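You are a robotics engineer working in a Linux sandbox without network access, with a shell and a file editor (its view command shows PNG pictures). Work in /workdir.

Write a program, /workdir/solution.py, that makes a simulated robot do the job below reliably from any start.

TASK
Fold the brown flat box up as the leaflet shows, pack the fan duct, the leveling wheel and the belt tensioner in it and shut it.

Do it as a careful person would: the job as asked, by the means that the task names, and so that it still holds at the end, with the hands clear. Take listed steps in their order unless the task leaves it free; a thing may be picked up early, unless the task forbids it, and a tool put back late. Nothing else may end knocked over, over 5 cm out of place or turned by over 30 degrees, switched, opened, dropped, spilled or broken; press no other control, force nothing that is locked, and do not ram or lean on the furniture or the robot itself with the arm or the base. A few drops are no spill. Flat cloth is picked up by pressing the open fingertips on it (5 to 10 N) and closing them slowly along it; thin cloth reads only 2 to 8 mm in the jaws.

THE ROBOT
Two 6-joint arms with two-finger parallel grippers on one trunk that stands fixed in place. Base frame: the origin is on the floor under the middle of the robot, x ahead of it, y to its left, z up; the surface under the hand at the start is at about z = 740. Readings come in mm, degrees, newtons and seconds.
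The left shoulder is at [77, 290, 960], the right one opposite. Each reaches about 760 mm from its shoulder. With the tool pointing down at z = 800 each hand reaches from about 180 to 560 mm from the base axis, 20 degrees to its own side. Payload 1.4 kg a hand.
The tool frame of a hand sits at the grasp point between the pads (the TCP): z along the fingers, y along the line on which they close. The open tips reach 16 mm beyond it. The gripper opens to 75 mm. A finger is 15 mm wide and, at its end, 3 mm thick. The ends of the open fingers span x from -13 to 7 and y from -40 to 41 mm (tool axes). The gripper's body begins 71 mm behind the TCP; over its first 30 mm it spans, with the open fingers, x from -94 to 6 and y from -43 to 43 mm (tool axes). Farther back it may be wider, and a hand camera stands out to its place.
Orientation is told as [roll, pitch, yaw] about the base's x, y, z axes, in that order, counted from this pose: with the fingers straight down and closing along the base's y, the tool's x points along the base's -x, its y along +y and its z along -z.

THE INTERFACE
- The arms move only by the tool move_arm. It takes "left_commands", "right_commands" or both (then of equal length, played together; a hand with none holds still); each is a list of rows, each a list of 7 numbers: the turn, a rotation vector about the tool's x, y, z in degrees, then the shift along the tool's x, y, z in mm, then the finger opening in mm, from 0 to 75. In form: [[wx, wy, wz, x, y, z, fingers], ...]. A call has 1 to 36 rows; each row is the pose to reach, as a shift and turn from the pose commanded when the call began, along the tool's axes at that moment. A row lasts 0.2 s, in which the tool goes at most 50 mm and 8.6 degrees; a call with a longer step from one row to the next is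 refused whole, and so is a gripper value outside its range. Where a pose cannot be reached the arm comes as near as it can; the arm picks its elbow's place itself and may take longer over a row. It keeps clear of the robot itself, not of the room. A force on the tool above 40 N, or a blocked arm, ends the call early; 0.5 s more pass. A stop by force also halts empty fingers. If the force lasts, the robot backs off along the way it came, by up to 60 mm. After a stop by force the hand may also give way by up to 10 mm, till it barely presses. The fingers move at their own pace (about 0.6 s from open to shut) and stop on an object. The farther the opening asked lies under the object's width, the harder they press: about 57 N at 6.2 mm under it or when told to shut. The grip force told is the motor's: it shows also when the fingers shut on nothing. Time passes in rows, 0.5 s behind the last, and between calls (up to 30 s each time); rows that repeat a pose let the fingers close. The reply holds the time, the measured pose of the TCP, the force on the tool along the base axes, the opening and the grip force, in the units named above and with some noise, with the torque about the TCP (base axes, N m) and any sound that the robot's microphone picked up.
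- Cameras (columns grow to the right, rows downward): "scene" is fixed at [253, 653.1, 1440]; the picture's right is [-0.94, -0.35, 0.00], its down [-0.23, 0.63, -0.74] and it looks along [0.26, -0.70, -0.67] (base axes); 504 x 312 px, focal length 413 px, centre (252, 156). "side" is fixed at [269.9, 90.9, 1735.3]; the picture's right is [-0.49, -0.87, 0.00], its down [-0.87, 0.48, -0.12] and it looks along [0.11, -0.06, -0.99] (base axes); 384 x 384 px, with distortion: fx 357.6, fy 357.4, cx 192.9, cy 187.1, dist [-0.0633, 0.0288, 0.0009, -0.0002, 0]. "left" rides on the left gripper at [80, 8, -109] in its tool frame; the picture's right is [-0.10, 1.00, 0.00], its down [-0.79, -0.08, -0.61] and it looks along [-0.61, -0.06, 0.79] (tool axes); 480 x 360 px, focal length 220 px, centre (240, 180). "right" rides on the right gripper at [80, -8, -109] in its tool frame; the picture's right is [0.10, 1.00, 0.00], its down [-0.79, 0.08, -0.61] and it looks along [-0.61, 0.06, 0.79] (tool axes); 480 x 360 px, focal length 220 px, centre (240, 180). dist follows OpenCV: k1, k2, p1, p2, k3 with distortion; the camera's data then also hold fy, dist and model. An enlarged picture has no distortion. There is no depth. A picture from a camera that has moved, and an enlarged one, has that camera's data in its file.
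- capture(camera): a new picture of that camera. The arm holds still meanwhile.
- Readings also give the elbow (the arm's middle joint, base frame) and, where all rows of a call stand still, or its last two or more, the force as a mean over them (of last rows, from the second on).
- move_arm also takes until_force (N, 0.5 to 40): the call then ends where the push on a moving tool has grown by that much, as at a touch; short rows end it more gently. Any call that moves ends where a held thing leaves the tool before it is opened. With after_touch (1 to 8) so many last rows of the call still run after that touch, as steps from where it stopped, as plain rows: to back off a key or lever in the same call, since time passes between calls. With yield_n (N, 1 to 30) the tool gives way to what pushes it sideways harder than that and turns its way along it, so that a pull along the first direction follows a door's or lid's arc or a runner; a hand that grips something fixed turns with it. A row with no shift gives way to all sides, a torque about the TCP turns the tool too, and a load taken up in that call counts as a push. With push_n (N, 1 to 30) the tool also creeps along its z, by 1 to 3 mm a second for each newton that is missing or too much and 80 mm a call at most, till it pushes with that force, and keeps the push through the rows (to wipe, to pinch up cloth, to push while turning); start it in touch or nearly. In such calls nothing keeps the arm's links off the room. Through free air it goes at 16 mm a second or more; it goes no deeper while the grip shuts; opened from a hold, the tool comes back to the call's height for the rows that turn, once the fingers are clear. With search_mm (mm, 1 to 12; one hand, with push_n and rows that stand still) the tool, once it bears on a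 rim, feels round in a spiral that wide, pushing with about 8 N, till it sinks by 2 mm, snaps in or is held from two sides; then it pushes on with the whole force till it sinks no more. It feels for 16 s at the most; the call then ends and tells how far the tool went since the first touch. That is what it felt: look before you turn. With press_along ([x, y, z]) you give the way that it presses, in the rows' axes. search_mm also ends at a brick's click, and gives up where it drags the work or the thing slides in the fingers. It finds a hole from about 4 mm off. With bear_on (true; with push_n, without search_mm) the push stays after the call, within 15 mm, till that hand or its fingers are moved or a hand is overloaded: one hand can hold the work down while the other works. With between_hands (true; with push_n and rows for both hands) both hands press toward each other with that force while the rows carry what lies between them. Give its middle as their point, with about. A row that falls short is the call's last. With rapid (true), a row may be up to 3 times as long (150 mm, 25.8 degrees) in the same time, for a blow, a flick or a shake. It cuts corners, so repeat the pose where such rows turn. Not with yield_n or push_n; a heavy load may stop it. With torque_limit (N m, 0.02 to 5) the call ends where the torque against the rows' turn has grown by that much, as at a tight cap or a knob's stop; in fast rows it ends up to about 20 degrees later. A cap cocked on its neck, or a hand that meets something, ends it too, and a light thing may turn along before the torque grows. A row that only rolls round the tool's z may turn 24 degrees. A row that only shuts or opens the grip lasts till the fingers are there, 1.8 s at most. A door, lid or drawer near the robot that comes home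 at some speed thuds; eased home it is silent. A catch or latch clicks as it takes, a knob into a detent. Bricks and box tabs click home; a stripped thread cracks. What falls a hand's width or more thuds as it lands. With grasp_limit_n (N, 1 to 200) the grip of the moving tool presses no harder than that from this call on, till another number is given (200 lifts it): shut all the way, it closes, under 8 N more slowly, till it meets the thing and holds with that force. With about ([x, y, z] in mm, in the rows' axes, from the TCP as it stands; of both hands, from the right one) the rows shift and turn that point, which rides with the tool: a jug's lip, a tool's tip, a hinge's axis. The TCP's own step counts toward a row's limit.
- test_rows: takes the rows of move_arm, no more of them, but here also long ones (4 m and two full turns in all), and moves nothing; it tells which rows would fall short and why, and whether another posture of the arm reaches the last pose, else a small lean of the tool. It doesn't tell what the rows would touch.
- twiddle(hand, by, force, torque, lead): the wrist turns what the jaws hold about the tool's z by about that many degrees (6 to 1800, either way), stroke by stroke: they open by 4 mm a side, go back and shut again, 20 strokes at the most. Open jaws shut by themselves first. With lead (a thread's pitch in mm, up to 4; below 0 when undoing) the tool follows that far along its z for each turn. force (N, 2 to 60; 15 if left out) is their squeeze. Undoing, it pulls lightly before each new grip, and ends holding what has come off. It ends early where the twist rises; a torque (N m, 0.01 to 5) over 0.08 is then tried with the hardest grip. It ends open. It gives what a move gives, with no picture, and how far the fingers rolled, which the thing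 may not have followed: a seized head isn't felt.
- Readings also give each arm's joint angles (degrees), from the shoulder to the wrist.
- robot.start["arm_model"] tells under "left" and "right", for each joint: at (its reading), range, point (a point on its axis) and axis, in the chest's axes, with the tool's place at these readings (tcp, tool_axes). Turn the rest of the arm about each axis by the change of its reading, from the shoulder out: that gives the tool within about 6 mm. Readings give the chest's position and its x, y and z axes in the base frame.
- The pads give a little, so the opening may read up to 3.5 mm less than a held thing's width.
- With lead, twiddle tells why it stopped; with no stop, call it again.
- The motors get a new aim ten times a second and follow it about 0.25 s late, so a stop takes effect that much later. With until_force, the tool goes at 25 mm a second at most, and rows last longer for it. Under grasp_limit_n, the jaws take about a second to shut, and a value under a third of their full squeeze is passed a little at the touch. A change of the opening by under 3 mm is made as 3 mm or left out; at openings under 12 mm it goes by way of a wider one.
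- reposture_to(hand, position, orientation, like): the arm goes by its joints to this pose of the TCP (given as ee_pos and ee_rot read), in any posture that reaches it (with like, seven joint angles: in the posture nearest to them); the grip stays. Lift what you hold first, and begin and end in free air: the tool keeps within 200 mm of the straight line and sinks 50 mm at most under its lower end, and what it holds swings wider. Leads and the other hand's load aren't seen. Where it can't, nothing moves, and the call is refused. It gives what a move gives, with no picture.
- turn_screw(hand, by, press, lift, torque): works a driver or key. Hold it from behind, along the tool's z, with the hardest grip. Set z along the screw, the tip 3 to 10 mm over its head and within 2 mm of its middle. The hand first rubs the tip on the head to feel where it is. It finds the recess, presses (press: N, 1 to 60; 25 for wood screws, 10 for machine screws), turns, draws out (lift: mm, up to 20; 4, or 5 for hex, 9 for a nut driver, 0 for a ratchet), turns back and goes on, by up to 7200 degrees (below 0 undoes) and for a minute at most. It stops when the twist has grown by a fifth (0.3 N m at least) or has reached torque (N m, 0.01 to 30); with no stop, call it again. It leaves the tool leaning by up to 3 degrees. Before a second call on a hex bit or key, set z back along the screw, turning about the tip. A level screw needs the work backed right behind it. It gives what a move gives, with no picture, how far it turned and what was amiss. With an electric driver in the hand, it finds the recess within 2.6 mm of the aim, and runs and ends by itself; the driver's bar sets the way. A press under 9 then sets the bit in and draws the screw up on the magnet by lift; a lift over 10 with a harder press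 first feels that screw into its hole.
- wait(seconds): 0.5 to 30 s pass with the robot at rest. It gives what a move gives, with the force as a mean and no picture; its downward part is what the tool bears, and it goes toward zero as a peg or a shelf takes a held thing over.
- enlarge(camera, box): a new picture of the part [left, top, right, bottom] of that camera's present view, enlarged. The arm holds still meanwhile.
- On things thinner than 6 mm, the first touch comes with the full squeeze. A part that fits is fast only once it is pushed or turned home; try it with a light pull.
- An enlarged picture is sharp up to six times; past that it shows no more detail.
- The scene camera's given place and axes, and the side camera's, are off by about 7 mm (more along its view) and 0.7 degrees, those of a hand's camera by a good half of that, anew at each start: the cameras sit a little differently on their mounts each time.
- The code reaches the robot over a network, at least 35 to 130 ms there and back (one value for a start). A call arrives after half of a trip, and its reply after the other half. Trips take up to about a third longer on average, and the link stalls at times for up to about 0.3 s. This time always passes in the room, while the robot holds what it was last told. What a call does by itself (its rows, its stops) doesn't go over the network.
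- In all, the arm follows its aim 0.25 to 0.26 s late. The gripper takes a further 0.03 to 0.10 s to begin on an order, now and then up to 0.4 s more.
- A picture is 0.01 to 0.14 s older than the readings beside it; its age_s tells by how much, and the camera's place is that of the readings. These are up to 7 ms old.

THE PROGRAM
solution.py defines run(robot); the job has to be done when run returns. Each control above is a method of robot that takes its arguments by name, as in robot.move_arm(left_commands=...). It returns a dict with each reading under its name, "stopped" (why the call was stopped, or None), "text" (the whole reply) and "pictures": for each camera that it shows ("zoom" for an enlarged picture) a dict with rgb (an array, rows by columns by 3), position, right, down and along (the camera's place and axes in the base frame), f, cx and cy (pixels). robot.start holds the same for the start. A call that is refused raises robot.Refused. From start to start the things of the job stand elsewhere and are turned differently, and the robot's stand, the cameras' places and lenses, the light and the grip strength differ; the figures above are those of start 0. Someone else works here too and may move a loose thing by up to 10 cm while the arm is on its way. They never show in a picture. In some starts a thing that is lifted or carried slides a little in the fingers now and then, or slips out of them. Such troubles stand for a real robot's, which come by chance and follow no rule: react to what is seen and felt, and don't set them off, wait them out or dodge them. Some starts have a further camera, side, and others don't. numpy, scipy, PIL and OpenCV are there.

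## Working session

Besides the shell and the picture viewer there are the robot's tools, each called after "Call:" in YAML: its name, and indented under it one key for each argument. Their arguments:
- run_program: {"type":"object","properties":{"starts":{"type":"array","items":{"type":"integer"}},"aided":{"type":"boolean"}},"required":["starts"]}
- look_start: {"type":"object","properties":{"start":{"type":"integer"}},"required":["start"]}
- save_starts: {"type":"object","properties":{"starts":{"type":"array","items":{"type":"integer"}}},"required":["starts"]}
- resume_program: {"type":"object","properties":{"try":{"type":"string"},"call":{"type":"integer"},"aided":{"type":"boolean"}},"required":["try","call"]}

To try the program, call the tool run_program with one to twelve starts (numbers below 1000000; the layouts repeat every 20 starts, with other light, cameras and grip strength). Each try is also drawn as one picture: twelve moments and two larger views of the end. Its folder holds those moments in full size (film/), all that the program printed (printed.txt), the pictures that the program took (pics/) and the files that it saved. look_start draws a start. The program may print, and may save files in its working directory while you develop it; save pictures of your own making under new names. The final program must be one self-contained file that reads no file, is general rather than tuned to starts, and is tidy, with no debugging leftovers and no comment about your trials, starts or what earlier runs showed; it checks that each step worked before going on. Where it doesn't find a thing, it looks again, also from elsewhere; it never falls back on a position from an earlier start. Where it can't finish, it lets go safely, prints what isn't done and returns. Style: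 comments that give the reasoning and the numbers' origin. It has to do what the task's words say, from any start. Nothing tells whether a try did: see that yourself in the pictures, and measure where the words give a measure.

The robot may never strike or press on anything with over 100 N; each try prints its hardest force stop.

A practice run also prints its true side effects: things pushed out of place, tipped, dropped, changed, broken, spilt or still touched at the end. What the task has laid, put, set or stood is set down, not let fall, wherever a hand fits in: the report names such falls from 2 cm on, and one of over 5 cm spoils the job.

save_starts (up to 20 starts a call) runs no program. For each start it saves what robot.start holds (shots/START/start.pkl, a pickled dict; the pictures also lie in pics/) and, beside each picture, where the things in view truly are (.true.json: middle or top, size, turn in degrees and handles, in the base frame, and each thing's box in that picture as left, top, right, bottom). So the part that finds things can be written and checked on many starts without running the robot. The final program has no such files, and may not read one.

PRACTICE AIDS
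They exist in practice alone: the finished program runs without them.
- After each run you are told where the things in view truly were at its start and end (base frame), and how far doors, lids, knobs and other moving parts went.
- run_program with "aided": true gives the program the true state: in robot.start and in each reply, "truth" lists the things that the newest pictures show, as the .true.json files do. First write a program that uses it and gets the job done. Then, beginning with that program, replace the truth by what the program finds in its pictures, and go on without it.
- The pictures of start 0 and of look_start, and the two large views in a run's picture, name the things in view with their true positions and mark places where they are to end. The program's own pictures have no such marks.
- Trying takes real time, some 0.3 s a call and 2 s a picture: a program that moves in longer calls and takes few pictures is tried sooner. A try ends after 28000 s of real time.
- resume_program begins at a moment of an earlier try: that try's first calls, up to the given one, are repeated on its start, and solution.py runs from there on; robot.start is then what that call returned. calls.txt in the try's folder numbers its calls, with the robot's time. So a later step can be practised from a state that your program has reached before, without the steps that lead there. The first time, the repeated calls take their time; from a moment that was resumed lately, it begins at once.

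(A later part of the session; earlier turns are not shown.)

```bash
cd /workdir; cat src/g_job.py; cat src/h_run.py; cat src/z_dev.py
```

```text
# ---------------------------------------------------------------- the job
# Creases spring back: a fold keeps a third of its angle if that is small, and 0.6 of it if it is large and held
# for some seconds. So each is bent far beyond its mark. A crease yields at about 1.7 N mm for each mm of its
# length; that gives the moments below.

HOLD = 24.0     # N with which one hand keeps the blank from sliding while the other pushes on an edge
LOCKED = {'front wall': 89, 'wall top': 85, 'inner wall': 94,
          'left side': 89, 'right side': 89, 'left front ear': 90, 'right front ear': 90}


class Job(Worker):
    """The steps of the leaflet. Coordinates are in the box frame."""
    seatings = 0

    def outcomes(self, name, angles, *also):
        """Note the angles that a crease may be left at, and the creases that may change a little with it."""
        self.cases = [{name: a, **{other: self.angles()[other] for other in also}} for a in angles]

    # ---- sides

    def start_side(self, other):
        """Give a side crease a first bend, so that a finger gets under its edge.

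        No finger gets under flat card. So this side is held down, and the other hand presses on the opposite
        edge and lifts it by friction: the whole blank hinges up on the held side's crease.
        """
        hand = OTHER[other]
        s, name = SIDE[hand], other + ' side'
        holder = self.holder(other, [0, -s * 96], -s * Y, 25, 0)
        radius = 206 if self.angles()[hand + ' side'] < 45 else 164     # to that side's edge or, if it stands, its foot

        def finger(y, z, force=NO_FORCE):
            return self.aim(hand, [0, s * y, z], leaning(s * Y, 12), np.multiply(force, [1, s, 1]), 50, s)

        def arc(a, press=12):
            (c, n), lift = cos_sin(a), 1 + min(0.12 * a, 2)
            return finger(-86 + radius * c, 1 + radius * n, [0, -press * c - lift * n, -press * n + lift * c])
        self.approach(**{other: lambda: holder(70), hand: lambda: finger(140, 70)})
        self.outcomes(name, (19, 0), hand + ' side', other + ' lid wing')
        self.go({other: self.landing(holder, HOLD), hand: self.landing(lambda z, n=0: finger(138, z, -n * Z), 4, -1)})
        self.go({other: [holder(CARD, HOLD), holder(CARD, HOLD, 4 * s * Y)],
                 hand: [finger(radius - 82, -1, [0, -4, -4]), finger(radius - 86, -1, [0, -12, -4])]}, mm=12)
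        self.go({hand: [arc(a) for a in np.linspace(0, 54, 10)]}, mm=12)
        self.wait(3)
        self.go({hand: [arc(a) for a in (40, 30, 20)] + [arc(12, 3), finger(140, 55)]}, mm=25)
        self.go({other: [holder(8), holder(70)], hand: [finger(140, 70)]})
        self.look(slack=12)

    def side_up(self, hand):
        """Slip the shut fingers under a side, and push it up and far over while the bottom is held."""
        s, other, name = SIDE[hand], OTHER[hand], hand + ' side'
        holder = self.holder(other, [0, -s * 15], -s * Y, 25, 0)

        def finger(y, z):
            return self.aim(hand, [0, s * y, z], leaning(s * Y, 33))

        def arc(a):
            R = leaning(s * Y, np.interp(a, [45, 80, 105, 140], [33, 14, 12, 30]))
            moment = np.clip((a - first) / 14, 0, 1) * np.interp(a, [35, 60, 75, 90], [150, 210, 210, 175])
            return bearing(name, {name: a}, name, 43.5, np.interp(a, [100, 135], [27, 31]), R, moment)
        self.approach(**{other: lambda: holder(70), hand: lambda: finger(140, 70)})
        first = self.angles()[name]
        self.outcomes(name, (80, 55, 25, 5), hand + ' front ear', hand + ' back ear')
        self.go({other: self.landing(holder, HOLD) + [holder(CARD, HOLD, 3 * s * Y)],
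                 hand: [finger(138, z) for z in (30, 30, 26, 22, 18, 14, 10, SCOOP)] + [finger(y, SCOOP) for y in (132, 123, 114)]})
        trim = self.steer(hand, [[arc(a) for a in (min(first + 8, 35), 40, 55, 65, 75)]], 0.8 * Z, mm=10)
        self.steer(hand, [[arc(a) for a in leg] for leg in ((90, 105, 118), (133, 148), (156,))],
                   0.4 * Y + 0.8 * Z, trim, mm=10)
        self.wait(3.5)
        self.go({hand: [finger(70, 30), finger(90, 40), finger(115, 45), finger(115, 70)],
                 other: [holder(CARD, HOLD)]}, mm=25)
        self.go({other: [holder(8), holder(70)]})
        self.look(slack=5)
        if self.angles()[name] < 25:        # the finger did not get under it
            self.start_side(hand)

    # ---- ears

    def ear_in(self, which, end):
        """Sweep an ear round with the side of the shut fingers: the left hand at the back, the right at the front."""
        name, hand = f'{which} {end} ear', 'left' if end == 'back' else 'right'
        if end == 'back':
            holder = self.holder('right', [-48, 15], -X, 32, -90)
        else:
            holder = self.holder('left', [25, 25], X, 25, -90)
        fingers = np.array([[x, y * (2.3 + 0.17 * d), -d] for d in np.linspace(0, 26, 5)
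                            for x in (7, -5 - 1.1 * d) for y in (1, -1)])       # the corners of their last 26 mm

        def arc(a, off=0.0):
            angles = {**self.angles(), name: a}
            inward = panel_frame(name, angles)[:3, 2]
            toward = (X * (10 if end == 'back' else -22) - 12 * inward) * [1, 1, 0]
            R = leaning(toward, np.linalg.norm(toward), 0 if end == 'back' else SIDE[which] * np.clip(a, 0, 75))
            point, force = bending(name, angles, name, 34, CARD / 2 + off, 0 if off else 55 * np.clip(a / 30, 0, 1))
            corners = fingers @ R.T
            foremost = np.average(corners, axis=0, weights=np.exp(corners @ inward / 2))
            return point - [*foremost[:2], 5], R, force

        def above(a, off):
            tip, R, _ = arc(a, off)
            return self.aim(hand, [*tip[:2], 75], R)
        first = np.clip(self.angles()[name] - 10, 0, 40)
        self.approach(**{OTHER[hand]: lambda: holder(70), hand: lambda: above(first, 12)})
        self.outcomes(name, (84, 50, 10), which + ' side')
        self.go({OTHER[hand]: self.landing(holder, 14), hand: [above(first, 12), self.aim(hand, *arc(first, 12))]})
        legs = np.linspace(first, 60, 4), (80, 100, 120), (137, 152)
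        self.steer(hand, [[arc(a) for a in leg] for leg in legs], 0.6, mm=14)
        self.wait(3)
        self.go({hand: [self.aim(hand, *arc(140, 10)), above(140, 10)],
                 OTHER[hand]: [holder(CARD, 14), holder(8), holder(70)]}, mm=25)
        self.look(slack=3)

    # ---- front

    def front_edge_height(self):
        return apply(panel_frame('inner wall', self.angles()), [42, 0, -CARD / 2])[2]

    def start_front(self):
        """Press on the inner wall's edge and lift it by friction, so that a finger gets under it afterwards."""
        holder = self.holder('left', [25, 25], X, 25, -90)

        def edge(x, z, push=0.0, lift=0.0):
            return np.array([x, 0, z]), leaning(-X, 12, -90), [push, 0, lift], 50, -1

        def finger(*values):
            return self.aim('right', *edge(*values))
        self.approach(left=lambda: holder(70), right=lambda: finger(-170, 70))
        self.cases = [{'front wall': a / 8, 'wall top': a, 'inner wall': a / 4} for a in (20, 0, 45)]
        self.go({'left': self.landing(holder, HOLD), 'right': self.landing(lambda z, n=0: finger(-169, z, 0, -n), 4, -1)})
        self.go({'left': [holder(CARD, HOLD), holder(CARD, HOLD, -5 * X)],
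                 'right': [finger(-158, -1, 4, -4), finger(-154, -1, 11, -4)]}, mm=12)
        # The edge's own way round the double crease, with a force that turns from pressing on it to lifting it.
        legs = (((-155, 7, 11, 2), (-152, 17, 11, 2), (-147, 28, 10, 2)), ((-140, 38, 9, 0), (-134, 44, 9, -1)),
                ((-125, 48, 9, -2),))
        self.steer('right', [[edge(*v) for v in leg] for leg in legs], 0.6, mm=6)
        self.wait(2.5)
        self.go({'right': [finger(-145, 52), finger(-170, 58), finger(-170, 70)],
                 'left': [holder(CARD, HOLD), holder(8), holder(70)]}, mm=25)
        self.look(slack=5)

    def front_over(self):
        """Raise the front wall, roll the inner wall over the ears, and pinch the two together."""
        holder = self.holder('left', [25, 25], X, 25, -90)

        def finger(x, z, lean, gap=0.0, press=0.0, y=0.0):
            return self.aim('right', [x, y, z], leaning(-X, lean, -90), -press * Z, gap, 1)

        def rising(a):
            load = np.clip((a - first) / 14, 0, 1)
            angles = {'front wall': a, 'wall top': max(bent - 18, 0) + 8 * load, 'inner wall': 8 * load}
            R = leaning(-X, np.interp(a, [30, 70], [33, 20]), -90)
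            return *bearing('front wall', angles, 'inner wall', 42, 26, R, 230 * load), 0, 1

        def rolling(a, gap, lean):
            """One finger rolls the inner wall while the other, opening, stays outside and backs the front wall."""
            P = panel_frame('inner wall', {'front wall': 90, 'wall top': a / 2, 'inner wall': a / 2})
            force = np.maximum(P[:3, 2] * 8 * min(a / 28, 1), [0, -8, -8])
            return apply(P, [28, 0, -2.5]) - [1.5, 0, 1.5], leaning(-X, lean, -90), force, gap, 1
        self.approach(left=lambda: holder(70), right=lambda: finger(-172, 70, 33))
        first, bent = self.angles()['front wall'], self.angles()['wall top']
        self.cases = [LOCKED] + [{**{name: self.angles()[name] for name in LOCKED}, 'front wall': a, 'wall top': b,
                                  'inner wall': b / 2} for a, b in ((60, 60), (45, 25), (10, 20))]
        self.go({'left': self.landing(holder, HOLD) + [holder(CARD, HOLD, -3 * X)],
                 'right': [finger(-170, z, 33) for z in (30, 30, 26, 22, 18, 14, 10, SCOOP)]
                 + [finger(x, SCOOP, 33) for x in (-164, -156, -149)]})
        legs = (min(first + 6, 24), 30), (45, 60), (75, 88)
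        trim = self.steer('right', [[rising(a) for a in leg] for leg in legs], 0.8, mm=10)
        legs = (((25, 0, 20), (40, 10, 20)), ((55, 25, 20), (70, 45, 18)),
                ((85, 58, 16), (100, 58, 14)), ((110, 45, 12), (120, 36, 8)))
        y = self.steer('right', [[rolling(*v) for v in leg] for leg in legs], 0.8, trim, mm=8, deg=3, rest=1)[1]
        for row in (finger(-37, 23, 4, 31, 8, y), finger(-37, 11, 2, 31, 4, y), finger(-64, 11, 2, 0, 0, y)):
            self.go({'right': [row]}, mm=6, deg=3, rest=2)
        # As the pinch eases, the fingers slide down the walls and wipe the tabs toward their slots.
        for squeeze, z, press in ((25, 11, 4), (12, 8, 8), (8, 5, 10), (8, 3, 12)):
            self.go({'right': [finger(-64, z, 2, 0, press, y)]}, mm=6, rest=3, grasp_limit_n=squeeze)
        self.go({'right': [finger(-53, 8, 2, 20, 0, y)]}, rest=2, grasp_limit_n=200)
        self.go({'right': [finger(-48, 15, 2, 30), finger(-48, 85, 2, 30)],
                 'left': [holder(CARD, HOLD), holder(8), holder(70)]}, mm=20)
        self.look(slack=5)

    def seat_tabs(self):
        """Press on the wall's top over both tabs till they click home."""
        def fingers(z, press=0.0):
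            return self.aim('left', [-63, 0, z], leaning(X, 0, 180), -press * Z, 75)
        self.park('right')
        self.approach(left=lambda: fingers(100))
        self.cases = [LOCKED, {'front wall': 60, 'wall top': 60, 'inner wall': 30}]
        self.go({'left': self.landing(fingers, 8, 46)}, rest=2)
        for press in (16, 26):
            self.go({'left': [fingers(46, press - 4), fingers(46, press)]}, rest=2)
        self.go({'left': [fingers(52), fingers(110)]})
        self.look(['left'], slack=3)

    def lock_front(self):
        if self.front_edge_height() < 10.5 and self.angles()['front wall'] < 30:
            self.start_front()
        if self.angles()['front wall'] < 82:
            self.hands.clicks = self.seatings = 0
            self.front_over()
        if self.angles()['front wall'] >= 82:
            self.seat_tabs()
            self.seatings += 1

    def front_locked(self):
        """The wall stands, and both tabs have clicked; or, unheard, it has stayed up through three seatings."""
        return self.angles()['front wall'] >= 82 and self.seatings >= (1 if self.hands.clicks >= 2 else 3)

    # ---- back wall and lid

    def back_wall_up(self, place):
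        """Tip the box up by its front wall, over the back crease: the lid stays on the table and bends up on it."""
        grip = tip_at([-63.2, 0, 22], leaning(Y, 15, -90))
        self.clear_away()
        self.take(grip)
        self.slide([self.cleared(place, BOX_ROOM)], BOX_ROOM)
        self.outcomes('back wall', (36, 15), 'lid')

        def tipped(a):
            hinge = pose([0, 0, -3 * min(a / 20, 1)]) @ inv(folded({'back wall': a})['back wall'])
            return self.at('left', hinge @ grip, 0)
        level = self.eyes.tool('left')
        try:
            self.go({'left': [tipped(a) for a in np.linspace(0, 84, 10)]}, mm=25, rest=1)
            self.wait(4)
        finally:        # whatever happens, the box is set down before it is let go
            reached = apart(level, self.eyes.tool('left'))[1]
            self.go({'left': [tipped(a) for a in np.linspace(reached, 0, 9)[1:]]}, mm=25, rest=1)
        self.release(slack=8)

    def pinch(self, hand, name, tip, toward, flip):
        """Rows for a hand that holds a panel by its faces, with its tips at a point of the blank, from a side."""
        side = unit([*toward, 0])
        grip = tip_at([*tip, CARD / 2], frame(-side, flip * np.cross(Z, side)))

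        def row(angles={}, back=0.0, gap=0.0):
            return self.at(hand, folded({**self.angles(), **angles})[name] @ backed(grip, back), gap)
        return row

    def twist(self, hand, pinch, peak, rest, seconds):
        """Bend a pinched panel to the peak angles, hold it, ease it back to about where it will rest, and let go."""
        def ramp(a, b, count):
            return [pinch({name: a[name] + s * (b[name] - a[name]) for name in b}) for s in np.linspace(0, 1, count)[1:]]
        self.go({hand: ramp(self.angles(), peak, 11)}, rest=1)
        self.wait(seconds)
        self.go({hand: ramp(peak, rest, 5) + [pinch(rest, gap=28)] * 2 + [pinch(rest, 60, 28)]}, mm=25)

    def wing_in(self, which, place):
        """The left hand turns the box so that the right one can roll a wing over, from the lid's free end."""
        s, name = SIDE[which], which + ' lid wing'
        pinch = self.pinch('right', name, (203, s * 103), (0.966, s * 0.26), -s)
        if self.held is None:
            self.clear_away()
        self.carry(self.cleared(place, BOX_ROOM), BOX_ROOM)
        self.approach(right=lambda: pinch(back=55, gap=45))
        self.outcomes(name, (90, 55, 10), 'back wall', 'lid', 'lid flap')
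        self.go({'right': [pinch(gap=45), pinch()]}, mm=25, rest=2)
        self.twist('right', pinch, {name: 165, 'back wall': 41}, {name: 92, 'back wall': 39}, 5)
        self.look(['right'], slack=6)

    def flap_in(self):
        """Fold the flap to about 62 degrees. Short of square, it presses on the front wall and holds the lid shut."""
< truncated lines 264-292 >
...4.6 mm more for each degree; 15 degrees clear the back.
            lean = np.clip((max(np.linalg.norm((p - shoulder)[:2]) for p in (tip, berth)) - 455) / 4.6, 15, 38)
            R = rot(Z, yaw) @ leaning(-X, lean)
            if self.hovering(tip_at(tip + 70 * Z, R), name):
                break
        else:
            raise Snag(f'the {name} does not show clearly')
        tip = apply(self.places[name], [*part.grip, 5])
        tip[2] = max(tip[2], TABLE + 8)         # the tray's floor is 4 mm high
        offset = rot(Z, yaw_of(self.places[name]) - yaw + part.berth[2]) @ [*part.grip, 0]

        def source(z, gap):
            return self.at('right', tip_at(tip + z * Z, R), gap, box=world)

        def target(z, gap, shift=NO_FORCE):
            spot = offset + shift + [*part.berth[:2], CARD + 5 + z]
            return self.aim('right', spot, rot(Z, part.berth[2]) @ leaning(-X, lean), gap=gap)
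        self.go({'right': [source(z, 75) for z in (28, 18, 12, 8, 4, 0)]}, mm=20, rest=1)
        self.go({'right': [source(0, 0)]}, rest=3, grasp_limit_n=30)
        self.go({'right': [source(28, 0)]}, mm=15)
        if self.hands.gap('right') < 12:
            raise Snag(f'the {name} is not in the fingers')
        try:
            # It travels low, and rises over the 46 mm wall only 130 mm before its berth.
            self.go({'right': [target(56, 0, 130 * unit(apply(inv(self.eyes.box()), tip) * [1, 1, 0])), target(56, 0)]})
            self.look(['right'])
            self.go({'right': [target(z, 0) for z in (56, 18, 12, 8, 4, 1, -1.5)]}, mm=12, rest=1)
        except Snag:
            T = self.hands.read('right')
            self.go({'right': [(pose([*T[:2, 3], TABLE + TIP + 6], T[:3, :3]), 0)]}, mm=10, until_force=6)
            raise
        gap = self.hands.gap('right') + 12
        self.go({'right': [target(-1.5, gap)] * 2 + [target(30, gap), target(85, 75)]}, mm=20, grasp_limit_n=200)
        self.look(['right'], slack=3)
        self.find_part(name)

    def hovering(self, T, name):
        """Look at a part from the pose T; tells whether it lies where it was last seen, and all in view."""
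        self.travel(right=self.at('right', T, 75, box=np.eye(4)))
        last, found = self.places[name], part_in(self.eyes, self.eyes.snap('right')[0], name)
        if not found:
            self.find_part(name)
            return False
        self.places[name], whole = found
        turned = 0 if name == 'leveling wheel' else abs((yaw_of(inv(last) @ found[0]) + 90) % 180 - 90)
        return whole and apart(last, found[0])[0] < 15 and turned < 10

    # ---- shutting

    def lid_shut(self):
        angles = self.angles()
        return angles['back wall'] > 78 and angles['back wall'] + angles['lid'] > 172

    def shut(self):
        """The left hand brings the lid down, and the right fingers, standing on the front wall, guide its flap in."""
        def heel(x, z, lean, press=0.0):
            """The right fingertips, by the corner on which they stand."""
            R = leaning(-X, lean, 180)
            return self.aim('right', [x, 0, z] + 5 * R[:, 0], R, -press * Z, 55)

        def corner(wall, lid, back=0.0, up=0.0, push=0.0):
            """The left fingers behind the lid's free end."""
            end = apply(panel_frame('lid', {'back wall': wall, 'lid': lid}), [123, 0, 0])
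            return self.aim('left', end + [7 + back, 0, up - 22], leaning(X, 8, -90), -push * X)

        def face(wall, lid, push, r=65, lean=57):
            """The left fingertips on the lid's outer face."""
            P = panel_frame('lid', {'back wall': wall, 'lid': lid})
            return self.aim('left', apply(P, [r, 0, -2]), leaning(X, lean, -90), push * P[:3, 2])
        self.park('left')
        x = -63.5
        self.approach(right=lambda: heel(x, 85, 36))
        for attempt in range(3):
            self.go({'right': self.landing(lambda z, n=0: heel(x, z, 36, n), 16, 46)[2 * bool(attempt):]}, rest=1)
            self.look(['right'], slack=2)
            miss = -60.5 - self.tip('right')[0]      # there the heel stands 3.5 mm inside the wall's outer face
            if abs(miss) < 1.7 or attempt == 2:
                break
            x += np.clip(miss, -6, 6)
        wall, lid = self.angles()['back wall'], self.angles()['lid']
        self.approach(left=lambda: corner(wall, lid, 18, 60))
        self.cases = [{'back wall': a, 'lid': b, 'lid flap': c}
                      for a, b, c in ((88, 94, 86), (80, 72, 65), (60, 45, 65), (48, 15, 62))]
        self.go({'left': [corner(wall, lid, 18), corner(wall, lid)]
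                 + [corner(wall + (75 - wall) * s, lid + max(12 - lid, 0) * s, push=2) for s in np.linspace(0.2, 1, 5)]},
                mm=20)
        self.go({'left': [face(85, 20, 2, 105, 15), face(90, 30, 2, 90, 25), face(90, 45, 2.5, 75, 42), face(90, 64, 3)]},
                mm=15)
        # The flap's edge now lies on the right fingers. As they straighten up, they push it over the inside.
        self.go({'right': [heel(x, 46, lean, 16) for lean in (31, 24, 17, 8)]}, deg=3, rest=1)
        for lid, push in ((74, 5), (82, 8)):
            self.go({'left': [face(90, lid, push)]}, mm=4, rest=1)
        self.go({'right': [heel(x, 46, 8, 8), heel(x, 47, 12), heel(x - 10, 53, 18), heel(x - 45, 85, 30)]}, mm=10)
        if self.tip('left')[2] < 57:        # a flap that stands on the wall keeps the tip at 62 mm
            for lid, push in ((88, 8), (92, 14)):
                self.go({'left': [face(90, lid, push)]}, mm=3, rest=2)
            self.wait(3)
            self.go({'left': [face(90, 92, 7)]}, mm=4)
        self.go({'left': [face(90, lid, 0) for lid in (84, 72, 50)]}, mm=5)
        self.go({'left': [(pose([0, 0, 90]) @ self.hands.command['left'][0], 0)]})
        self.wait(5)
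        self.look(slack=4)

    # ---- all of it

    def steps(self):
        """Each step as (what, check, action, and where the box must lie for it)."""
        def over(name, angle):
            return lambda: self.angles()[name] > angle
        # The box comes 100 mm nearer at most, for a far blank means a far table edge.
        flat = (max(328, self.eyes.state[0] - 100), 120, 0), FLAT_ROOM
        turned, last = ((356, 160, 78), FRONT_ROOM), ((370, 135, 108), BOX_ROOM)
        for h in HANDS:
            yield f'start the {h} side', over(h + ' side', 10), partial(self.start_side, h), *flat
        for h in HANDS[::-1]:
            yield f'fold the {h} side up', over(h + ' side', 68), partial(self.side_up, h), *flat
        for end in ('back', 'front'):
            for h in HANDS[::-1]:
                yield f'fold the {h} {end} ear in', over(f'{h} {end} ear', 68), partial(self.ear_in, h, end), *turned
        yield 'start the front wall', lambda: self.front_edge_height() > 10.5, self.start_front, *turned
        yield 'lock the front wall', self.front_locked, self.lock_front, *turned
        self.eyes.lock(LOCKED)
        yield 'fold the back wall up', over('back wall', 27), partial(self.back_wall_up, (355, 140, 90))
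        for h, place in zip(HANDS, ((420, 260, 242), (455, 250, 266))):
            yield f'fold the {h} wing in', over(h + ' lid wing', 82), partial(self.wing_in, h, place)
        yield 'fold the flap in', over('lid flap', 46), self.flap_in, *last
        for name in PARTS:
            yield f'pack the {name}', partial(self.packed, name), partial(self.pack, name), *last
        yield 'shut the lid', self.lid_shut, self.shut, *last


def run(robot):
    job = Job(robot)
    try:
        job.survey()
        for step in job.steps():
            job.achieve(*step)
        print('The box is folded, packed and shut.')
    except (Trouble, Snag, robot.Refused) as trouble:
        print(f'Not done: {trouble}. The steps after it are left undone.')
        job.let_go()
    for hand in HANDS:
        with suppress(Snag, robot.Refused):
            job.park(hand)


# ================================================================ DEV ONLY
import pickle, sys, time, traceback
np.set_printoptions(precision=1, suppress=True, linewidth=250)
SHORT={'left side':'LS','right side':'RS','front wall':'FW','wall top':'WT','inner wall':'IW','back wall':'BW','lid':'LID','lid flap':'LF','left front ear':'LFE','right front ear':'RFE','left back ear':'LBE','right back ear':'RBE','left lid wing':'LW','right lid wing':'RW'}
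DEV=open('dev.txt','w',buffering=1)
def dev(*a): DEV.write(' '.join(str(x) for x in a)+'\n')
_print=print
def print(*a):
    dev('PRINT',*a); _print(*a)
def slim(r): return {a:b for a,b in r.items() if a not in ('pictures','truth','text','arm_model')}
def i3(v): return '(%s)'%' '.join('%.0f'%x for x in v)
def caller():
    f=sys._getframe(2); out=[]
    while f:
        n=f.f_code.co_name
        if n=='achieve' or n=='run': break
        if n not in ('go','wait','snap','call','<listcomp>','<lambda>','dev_look','dev_part'): out.append('%s:%d'%(n,f.f_lineno))
        f=f.f_back
    return '<'.join(out[:1]+out[1:][-1:])
class Spy:
    def __init__(s, robot, start):
        s.r, s.start, s.Refused = robot, start, robot.Refused
        s.n, s.log, s.angles, s.box, s.things, s.job, s.shown, s.tilt, s.looks = 0, [], {}, None, {}, None, {}, 0, []
        s.note(robot.start); s.last = robot.start; s.caps={}
    def note(s, r):
        s.fresh = []
        for t in r.get('truth') or []:
            s.things[t['name']] = t
            if 'now' in t and t['name'][15:] in SHORT: s.angles[t['name'][15:]] = t['now']; s.fresh.append(t['name'][15:])
            if t['name'] == 'brown flat box': s.box = on_table(*t['centre'][:2], t['yaw'] + 90); s.tilt = t['tilt']
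    def changes(s):
        o=''
        if s.box is not None:
            b=np.r_[s.box[:2,3],yaw_of(s.box),s.tilt]
            if np.abs(b-s.shown.get('box',0)).max()>0.9: o+=' box%s'%i3(b); s.shown['box']=b
        for k in s.fresh:
            if abs(s.angles[k]-s.shown.get(k,0))>1.9: o+=' %s %.0f'%(SHORT[k],s.angles[k]); s.shown[k]=s.angles[k]
        for k in PARTS:
            if k in s.things:
                t=s.things[k]; b=np.r_[t['centre'],t['yaw']+90,t['tilt']]
                if np.abs(b-s.shown.get(k,0)).max()>1.5: o+=' %s%s'%(k.split()[1],i3(b)); s.shown[k]=b
        return o
    def __getattr__(s, k):
        f = getattr(s.r, k)
        def call(**kw):
            who=caller(); r = f(**kw); s.n += 1; s.note(r); o=''
            if 'left_ee_pos' in r: s.last = r
            if k=='capture': s.caps[kw['camera']]=(s.n,{a:b for a,b in r['pictures'][kw['camera']].items() if a!='rgb'})
            else:
                j=s.job; keep=j.hands.last; j.hands.last=r
                for h in HANDS:
                    if h+'_commands' in kw or (k=='wait' and j.tip(h)[2]<140):
                        o+=' %s%s g%.0f F%s'%(h[0].upper(),i3(j.tip(h)),r[h+'_finger_gap'],i3(j.eyes.box()[:3,:3].T@r[h+'_force']))
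                j.hands.last=keep
                for key in r:
                    if key=='heard' or 'out of reach' in key or (key=='stopped' and r[key]): o+=' !!%s: %s'%(key,str(r[key])[:150])
            c=s.changes()
            s.log.append(dict(n=s.n, call=k, kw=kw, who=who, last=slim(s.last), angles=dict(s.angles), box=s.box, state=s.job.eyes.state.copy()))
            if k!='capture' or c: dev('%3d %3.0f'%(s.n,s.last['time_s']),who,o,'|'+c if c else '')
            return r
        return call
_look,_best,_part=Eyes.look,Eyes.best_fit,part_in
def dev_best(E,*a):
    f=_best(E,*a); E.fits.append(f); return f
def dev_look(E,hands,cases=({},),slack=1.0,stray=(132,48)):
    s=E.robot; E.fits=[]; t=time.process_time()
    rec=dict(hands=list(hands),cases=cases,slack=slack,stray=stray,state=E.state.copy(),spread=E.spread.copy(),locked=set(E.locked),mount=dict(E.mount),last=slim(E.hands.last))
    ok=_look(E,hands,cases,slack,stray)
    rec.update(caps={h:s.caps[h] for h in hands},angles=dict(s.angles),fresh=list(s.fresh),box=s.box,n=s.n,ok=ok,after=E.state.copy(),things={k:s.things.get(k) for k in PARTS}); s.looks.append(rec)
    o=' '.join('[sc %.0f n %.0f sh %.2f su %.0f]'%f[:4] for f in (E.fits[:1]+[max(E.fits[1:],key=lambda f:f.score)] if len(E.fits)>1 else E.fits))
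    o+=' at%s'%i3(E.state[:3])
    if s.box is not None:
        d=inv(s.box)@E.box(); o+=' err%s'%i3(np.r_[d[:2,3],yaw_of(d)])
    for k,a in E.angles().items():
        if k in s.angles and abs(a-s.angles[k])>5 and k in s.fresh or k in cases[0]: o+=' %s %.0f/%.0f'%(SHORT[k],a,s.angles.get(k,np.nan))
    dev('%3d     LOOK'%s.n,''.join(h[0] for h in hands),'' if ok else 'FAILED',o,'%.1fs'%(time.process_time()-t))
    return ok
def dev_part(E,p,name):
    r=_part(E,p,name); s=E.robot; t=s.things.get(name)
    if r:
        o=i3(np.r_[r[0][:3,3],yaw_of(r[0])])
        if t: o+=' true%s'%i3(np.r_[t['centre'],t['yaw']+90])
        if s.box is not None: o+=' inbox%s'%i3((inv(E.box())@r[0])[:3,3])
    dev('%3d     PART'%s.n,p.hand[0],name,o+' whole %d'%r[1] if r else None)
    return r
Eyes.look,Eyes.best_fit,part_in=dev_look,dev_best,dev_part
def run(robot):
    ck=pickle.load(open('/workdir/runs/%s/ck_%s.pkl'%RESUME,'rb')) if RESUME else None
    start=ck['start'] if ck else robot.start
    if not ck: pickle.dump({k:v for k,v in start.items() if k!='text'},open('start.pkl','wb'))
    spy=Spy(robot,start); j=spy.job=Job(spy); H,E=j.hands,j.eyes
    def save(k):
        pickle.dump(dict(start={a:b for a,b in start.items() if a not in('text','truth')},spy={a:getattr(spy,a) for a in ('n','angles','box','things','shown','tilt')},x0=x0,
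            H=dict(last=slim(H.last),command=H.command,clicks=H.clicks),latest={h:H.arm[h].latest for h in HANDS},
            E={a:getattr(E,a) for a in ('state','spread','locked','mount')},
            j={a:b for a,b in vars(j).items() if a not in ('hands','eyes','go','wait','angles')}),open('ck_%d.pkl'%k,'wb'))
    try:
        if ck:
            vars(spy).update(ck['spy']); x0=E.state[0]=ck['x0']
        else:
            j.survey(); x0=E.state[0]; dev('mount',{h:(inv(E.given_mount[h])@E.mount[h])[:3,3] for h in HANDS},'tray',len(j.tray))
        for k,step in enumerate(j.steps()):
            if ck and k<RESUME[1]: continue
            if ck and k==RESUME[1]:
                vars(H).update(ck['H']); vars(E).update(ck['E']); vars(j).update(ck['j'])
                for h in HANDS: H.arm[h].latest=ck['latest'][h]
            save(k); dev('== %d %s (call %d)'%(k,step[0],spy.n))
            j.achieve(*step)
            if k==STOP: break
        else:
            print('The box is folded, packed and shut.')
    except (Trouble, Snag, robot.Refused) as trouble:
        print(f'Not done: {trouble}.')
        j.let_go()
    except Exception:
        print(traceback.format_exc())
    try:
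        for hand in HANDS:
            with suppress(Snag, robot.Refused):
                j.park(hand)
        spy.wait(seconds=2)
    finally:
        dev('END',{SHORT[k]:round(v) for k,v in spy.angles.items()})
        pickle.dump(dict(log=spy.log,looks=spy.looks),open('log.pkl','wb'))
```

```bash
cd /workdir; sed -n 258,300p src/g_job.py; cat dev/show.sh dev/sub.py dev/lk.py dev/pt.py
```

```text
        self.go({'right': [pinch(gap=45), pinch()]}, mm=25, rest=2)
        self.twist('right', pinch, {name: 165, 'back wall': 41}, {name: 92, 'back wall': 39}, 5)
        self.look(['right'], slack=6)

    def flap_in(self):
        """Fold the flap to about 62 degrees. Short of square, it presses on the front wall and holds the lid shut."""
        holder = self.holder('right', [-15, 10], [-1, 0.3, 0], 28, -90)
        pinch = self.pinch('left', 'lid flap', (248, 0), (1, 0), 1)
        self.approach(left=lambda: pinch(back=55, gap=45))
        self.approach(right=lambda: holder(70))
        self.outcomes('lid flap', (62, 30, 0), 'back wall', 'lid')
        self.go({'right': self.landing(holder, 16)})
        self.go({'left': [pinch(gap=45), pinch()]}, mm=25, rest=2)
        self.twist('left', pinch, {'back wall': 16, 'lid': 0, 'lid flap': 116},
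                   {'back wall': 33, 'lid': 0, 'lid flap': 62}, 3)
        self.go({'right': [holder(8), holder(70)]})
        self.look(slack=4)

    # ---- packing

    def packed(self, name):
        """Whether a part lies on the bottom, out of the way of the wings and the flap."""
        low, high = np.percentile(apply(inv(self.eyes.box()) @ self.places[name], PARTS[name].shape), (0, 100), axis=0)
        return low[0] > -50 and high[0] < 68 and low[1] > -74 and high[1] < 74 and low[2] < 13

    def pack(self, name):
        """Take a part across its width and set it down in its berth. The hand leans alike at both ends."""
        part, world, shoulder = PARTS[name], np.eye(4), self.hands.arm['right'].shoulder
        self.park('left')
        for _ in range(5):
            place = self.places[name]
            tip, berth = apply(place, [*part.grip, 4]), apply(self.eyes.box(), [*part.berth[:2], 0])
            heading = np.degrees(np.arctan2(*(tip - shoulder)[1::-1]))
            yaw = heading if name == 'leveling wheel' else heading + (yaw_of(place) - heading + 90) % 180 - 90
            # The arm reaches 480 mm with upright fingers and 4.6 mm more for each degree; 15 degrees clear the back.
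            lean = np.clip((max(np.linalg.norm((p - shoulder)[:2]) for p in (tip, berth)) - 455) / 4.6, 15, 38)
            R = rot(Z, yaw) @ leaning(-X, lean)
            if self.hovering(tip_at(tip + 70 * Z, R), name):
                break
        else:
            raise Snag(f'the {name} does not show clearly')
        tip = apply(self.places[name], [*part.grip, 5])
        tip[2] = max(tip[2], TABLE + 8)         # the tray's floor is 4 mm high
# show.sh RUN_startN from to   (steps)
awk -v a="$2" -v b="$3" '/^== /{p=($2>=a && $2<=b)} p' /workdir/runs/$1/dev.txt | sed -E 's/ *!!stopped: stopped in/ !!/; s/\(the readings are from.*//; s/:[0-9]+<[a-z_]+:[0-9]+//; s/ 0\.[0-9]s$//; s/ +/ /g; s/F\(/(/g' | cut -c1-${4:-170}
def sub(p,*pairs):
    p='/workdir/'+p; s=open(p).read()
    for a,b in pairs:
        assert s.count(a)>=1,(p,a); s=s.replace(a,b)
    open(p,'w').write(s)
"""offline replay of logged looks"""
import pickle, sys, json, glob, time
for f in ('a_geo','b_arm','c_box','d_eyes','e_parts'): exec(compile(open('/workdir/src/%s.py'%f).read(),f,'exec'))
exec(open('/workdir/dev/vis.py').read().split('class Rb')[1].join(['class Rb','']))
np.set_printoptions(precision=1, suppress=True, linewidth=200)
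SHORT={'left side':'LS','right side':'RS','front wall':'FW','wall top':'WT','inner wall':'IW','back wall':'BW','lid':'LID','lid flap':'LF','left front ear':'LFE','right front ear':'RFE','left back ear':'LBE','right back ear':'RBE','left lid wing':'LW','right lid wing':'RW'}
def i3(v): return '(%s)'%' '.join('%.0f'%x for x in v)
class Run:
    def __init__(s,name,base=None):
        s.dir='/workdir/runs/'+name; s.L=pickle.load(open(s.dir+'/log.pkl','rb')); s.looks=s.L['looks']
        s.files=dict(zip([x['n'] for x in s.L['log'] if x['call']=='capture'],sorted([f for f in glob.glob(s.dir+'/pics/*.png') if '/000_' not in f],key=lambda f:int(f.split('/')[-1].split('_')[0]))))
        s.start=pickle.load(open('/workdir/runs/%s/start.pkl'%(base or name),'rb')); s.rb=Rb(s.start); s.H=Hands(s.rb); s.E=Eyes(s.rb,s.H)
    def load(s,n):
        r=[x for x in s.looks if x['n']==n][0] if isinstance(n,int) else n; E=s.E
        s.H.last=r['last']; E.state,E.spread,E.locked,E.mount=r['state'].copy(),r['spread'].copy(),set(r['locked']),dict(r['mount'])
        for h,(k,d) in r['caps'].items(): s.rb.pics[h]=dict(d,rgb=cv2.imread(s.files[k])[...,::-1].copy())
        return r
def ang(state,names): return ' '.join('%s %.0f'%(SHORT[k],state[Eyes.ANGLE[k]]) for k in names)
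def counts(E,state):
    c=np.zeros(4,int)
    for p in E.pictures:
        px,n,o,_=E.edges(p,state); h=np.abs(edge_offsets(p,px,n,o,3))<2; c+=[(h&o).sum(),(~h&o).sum(),(h&~o).sum(),(~h&~o).sum()]
    return c
import re
def part_cases(name):
    R=Run(name); log={x['n']:x for x in R.L['log']}; mount=R.looks[-1]['mount']; caps=sorted(R.files)
    for line in open(R.dir+'/dev.txt'):
        m=re.match(r' *(\d+) +PART (\w) (\w+ \w+) (.*)',line)
        if not m: continue
        n=int(m[1]); h='left' if m[2]=='l' else 'right'; k=max(c for c in caps if c<=n and log[c]['kw']['camera']==h)
        d=json.load(open(R.files[k][:-3]+'json')); d['rgb']=cv2.imread(R.files[k])[...,::-1].copy()
        lk=[x for x in R.looks if x['n']==n]; R.H.last=log[k]['last']; R.E.state=(lk[0]['after'] if lk else log[n]['state']).copy(); R.E.mount=mount; R.rb.pics[h]=d
        t=re.search(r'true\((.*?)\)',m[4])
        yield R,n,m[3],R.E.snap(h)[0],(np.array(t[1].split(),float) if t else None)
exec(open('/workdir/dev/lk.py').read())
tiles=[]; want=list(map(int,sys.argv[2:]))
for R,n,name,p,t in part_cases(sys.argv[1]):
    if n in want:
        want.remove(n); r=part_in(R.E,p,name); im=p.rgb.copy(); cam=R.E.camera(p,R.E.state)
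        mask=part_mask(p,name) if 'part_mask' in globals() else PARTS[name].colour(p.level[...,0]-p.light,p.level[...,2]-p.light)&(p.light>-2.2)
        cv2.drawContours(im,cv2.findContours(np.uint8(mask),cv2.RETR_LIST,cv2.CHAIN_APPROX_NONE)[0],-1,(255,255,255),1)
        if r: cv2.polylines(im,[cv2.convexHull(np.int32(p.project(cam,apply(r[0],PARTS[name].shape))[0]))],True,(0,255,0),1)
        cv2.putText(im,'%d %s'%(n,name),(3,350),0,.5,(255,255,0),1); tiles.append(im)
mosaic(tiles,cols=4 if len(tiles)>4 else 2)
```

```bash
cd /workdir; sh dev/show.sh 051_start13 8 9 220 | head -90
```

```text
== 8 start the front wall (call 140)
141 233 travel L(25 22 69) g0 (-0 0 0) R(-146 1 73) g51 (1 -1 0) 
143 LOOK lr [sc 236 n 254 sh 0.87 su 1] at(359 157 77) err(1 1 -1)
144 237 start_front:1171 L(28 22 2) g0 (-0 1 24) R(-146 1 5) g51 (1 -1 5) 
145 240 start_front:1172 L(25 22 2) g0 (5 0 22) R(-128 -0 6) g52 (-12 3 4) 
146 242 steer R(-119 -1 42) g52 (-8 -1 2) | IW 12 WT 13 FW 11
147 244 steer R(-114 -1 49) g52 (-10 1 3) | IW 14 WT 19 FW 13
148 245 steer R(-78 -1 58) g51 (-5 2 2) | WT 78 FW 8
149 248 start_front:1178 L(25 22 2) g0 (5 0 23) R(-73 -1 60) g51 (-5 1 2) | IW 10 WT 85 FW 10
150 250 start_front:1179 L(25 24 67) g0 (-0 -1 -2) R(-148 4 69) g51 (1 1 -0) | IW 1 WT 46 FW 1
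152 LOOK lr [sc 245 n 262 sh 0.86 su 2] at(359 157 77) err(1 1 -1) FW 2/1 WT 39/46 IW 7/1
== 9 lock the front wall (call 152)
153 252 travel L(24 24 67) g0 (0 -2 -1) R(-172 1 68) g0 (5 -3 -2) 
155 LOOK lr [sc 358 n 357 sh 0.89 su 2] at(359 157 78) err(1 1 -0) WT 37/46 IW 12/1
156 257 front_over L(25 23 2) g0 (2 -2 25) R(-153 1 7) g0 (-1 2 -0) 
157 259 steer R(-118 0 52) g0 (-1 1 -2) | IW 4 WT 67 FW 9
158 261 steer R(-77 -1 81) g0 (-7 4 0) | IW 1 FW -0 WT 46
159 262 steer R(-56 1 71) g0 (-5 4 -0) 
160 264 steer R(-52 1 60) g10 (-2 2 -0) 
161 266 steer R(-85 5 31) g45 (-0 0 1) 
162 268 steer R(-87 2 25) g58 (-2 1 1) 
163 270 steer R(-63 -0 22) g36 (-3 2 2) | box(359 156 78 0)
164 272 front_over R(-68 1 4) g32 (4 -2 5) 
165 273 front_over R(-68 1 4) g32 (-4 2 5) 
166 275 front_over R(-63 -1 4) g0 (4 -2 -1) | box(359 155 78 0) RFE 90
167 277 front_over R(-63 -1 4) g0 (4 -2 2) 
168 279 front_over R(-64 -1 3) g0 (4 -1 8) 
169 281 front_over R(-64 -1 2) g0 (-1 0 11) 
170 282 front_over R(-64 -1 1) g0 (0 -0 12) 
171 284 front_over R(-63 2 5) g20 (8 -4 -1) | RFE 82
172 286 front_over L(25 24 67) g0 (1 -0 -3) R(-64 2 77) g30 (-1 -0 0) 
174 LOOK lr [sc 219 n 232 sh 0.87 su 3] at(359 157 78) err(2 1 -0) FW 3/-0 WT 27/46 IW 17/1 LS 72/71 LFE 80/78 RS 72/72 RFE 81/82
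PRINT lock the front wall: not yet
175 290 travel L(26 24 67) g0 (1 1 -1) R(-172 3 64) g0 (2 -1 -0) 
177 LOOK lr [sc 336 n 335 sh 0.88 su 2] at(359 157 78) err(2 1 -0) WT 27/46 IW 16/1
178 294 front_over L(27 21 3) g0 (4 -2 24) R(-151 2 6) g0 (-1 1 1) 
179 296 steer R(-126 1 47) g0 (-2 1 -2) | IW 3 WT 60 FW 8
180 298 steer R(-82 -3 83) g0 (-2 2 1) | IW 1 FW -0 WT 46
181 300 steer R(-58 2 72) g0 (-3 2 -0) 
182 302 steer R(-51 1 59) g10 (-1 1 1) 
183 304 steer R(-85 5 32) g45 (-0 -0 1) 
184 306 steer R(-87 2 24) g58 (-3 2 -1) 
185 307 steer R(-62 -0 21) g36 (-2 2 1) 
186 310 front_over R(-69 1 3) g33 (-1 -0 5) 
187 311 front_over R(-68 1 4) g32 (-5 1 4) 
188 313 front_over R(-65 -1 5) g0 (3 -1 0) | RFE 88
189 315 front_over R(-66 -1 4) g0 (4 -2 2) 
190 317 front_over R(-66 -1 3) g0 (-1 1 8) 
191 318 front_over R(-66 -1 2) g0 (3 -2 10) 
192 320 front_over R(-66 -1 2) g0 (2 -1 13) 
193 322 front_over R(-64 1 8) g20 (2 -1 1) | RFE 82
194 324 front_over L(24 26 69) g0 (0 -0 -2) R(-65 5 77) g30 (-1 -0 -1) 
196 LOOK lr [sc 216 n 230 sh 0.85 su 3] at(358 156 78) err(1 1 -0) FW 3/-0 WT 27/46 IW 17/1 LS 72/71 LFE 77/78 RS 72/72 RFE 81/82
PRINT lock the front wall: not yet
197 327 travel L(25 25 69) g0 (-0 0 0) R(-172 6 64) g0 (1 -1 1) 
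199 LOOK lr [sc 340 n 333 sh 0.88 su 1] at(358 156 78) err(1 1 -0) WT 27/46 IW 16/1
200 332 front_over L(26 23 3) g0 (4 -1 25) R(-152 2 6) g0 (-2 0 1) 
201 334 steer R(-125 1 44) g0 (-1 1 -4) | IW 3 WT 60 FW 8
202 336 steer R(-81 -3 83) g0 (-4 2 1) | IW 1 FW -0 WT 46
203 338 steer R(-60 1 74) g0 (-6 4 1) 
204 339 steer R(-53 2 59) g10 (-7 5 2) 
205 342 steer R(-88 6 29) g45 (-2 2 0) 
206 343 steer R(-85 1 26) g58 (-3 2 0) | box(359 154 78 0)
207 345 steer R(-61 1 22) g36 (-3 1 1) 
208 347 front_over R(-68 1 3) g33 (-3 2 5) 
209 349 front_over R(-67 2 3) g32 (-3 2 5) 
210 350 front_over R(-64 -0 4) g0 (3 -3 -2) | RFE 90
211 352 front_over R(-65 -0 3) g0 (-1 -1 2) 
212 354 front_over R(-65 -1 2) g0 (2 1 7) 
213 356 front_over R(-65 -0 2) g0 (2 -1 11) | box(358 154 78 0)
214 358 front_over R(-65 -0 1) g0 (1 -1 13) 
215 359 front_over R(-64 -1 9) g20 (-3 2 1) | RFE 82
216 362 front_over L(24 25 68) g0 (0 0 -1) R(-64 1 76) g30 (0 1 -1) 
218 LOOK lr [sc 205 n 219 sh 0.85 su 2] at(358 156 78) err(2 1 -0) FW 3/-0 WT 27/46 IW 17/1 LS 71/71 LFE 76/78 RS 72/72 RFE 81/82
PRINT lock the front wall: not yet
219 365 travel L(24 25 67) g0 (1 -1 -2) R(-176 2 65) g0 (5 -4 -1) 
221 LOOK lr [sc 344 n 334 sh 0.89 su 1] at(358 156 78) err(2 1 -0) WT 27/46 IW 17/1
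222 369 front_over L(26 22 3) g0 (2 2 25) R(-152 0 6) g0 (-0 0 -0) 
223 372 steer R(-126 -0 46) g0 (1 -3 -4) | IW 3 WT 59 FW 8
224 374 steer R(-81 -2 83) g0 (-3 1 1) | IW 1 FW -0 WT 46
225 375 steer R(-60 0 72) g0 (1 -1 0) 
226 377 steer R(-52 2 59) g10 (-2 2 1) 
227 379 steer R(-84 5 30) g45 (-3 3 2) 
228 381 steer R(-86 4 26) g58 (-1 1 1) 
229 383 steer R(-60 1 22) g36 (-3 1 -0) 
230 385 front_over R(-68 1 3) g30 (-3 2 5) 
231 386 front_over R(-67 2 4) g30 (-4 1 5) 
232 388 front_over R(-65 -0 4) g0 (4 -2 -1) | RFE 89
233 390 front_over R(-65 1 4) g0 (2 -2 2) 
234 392 front_over R(-66 0 3) g0 (4 -3 8) 
```

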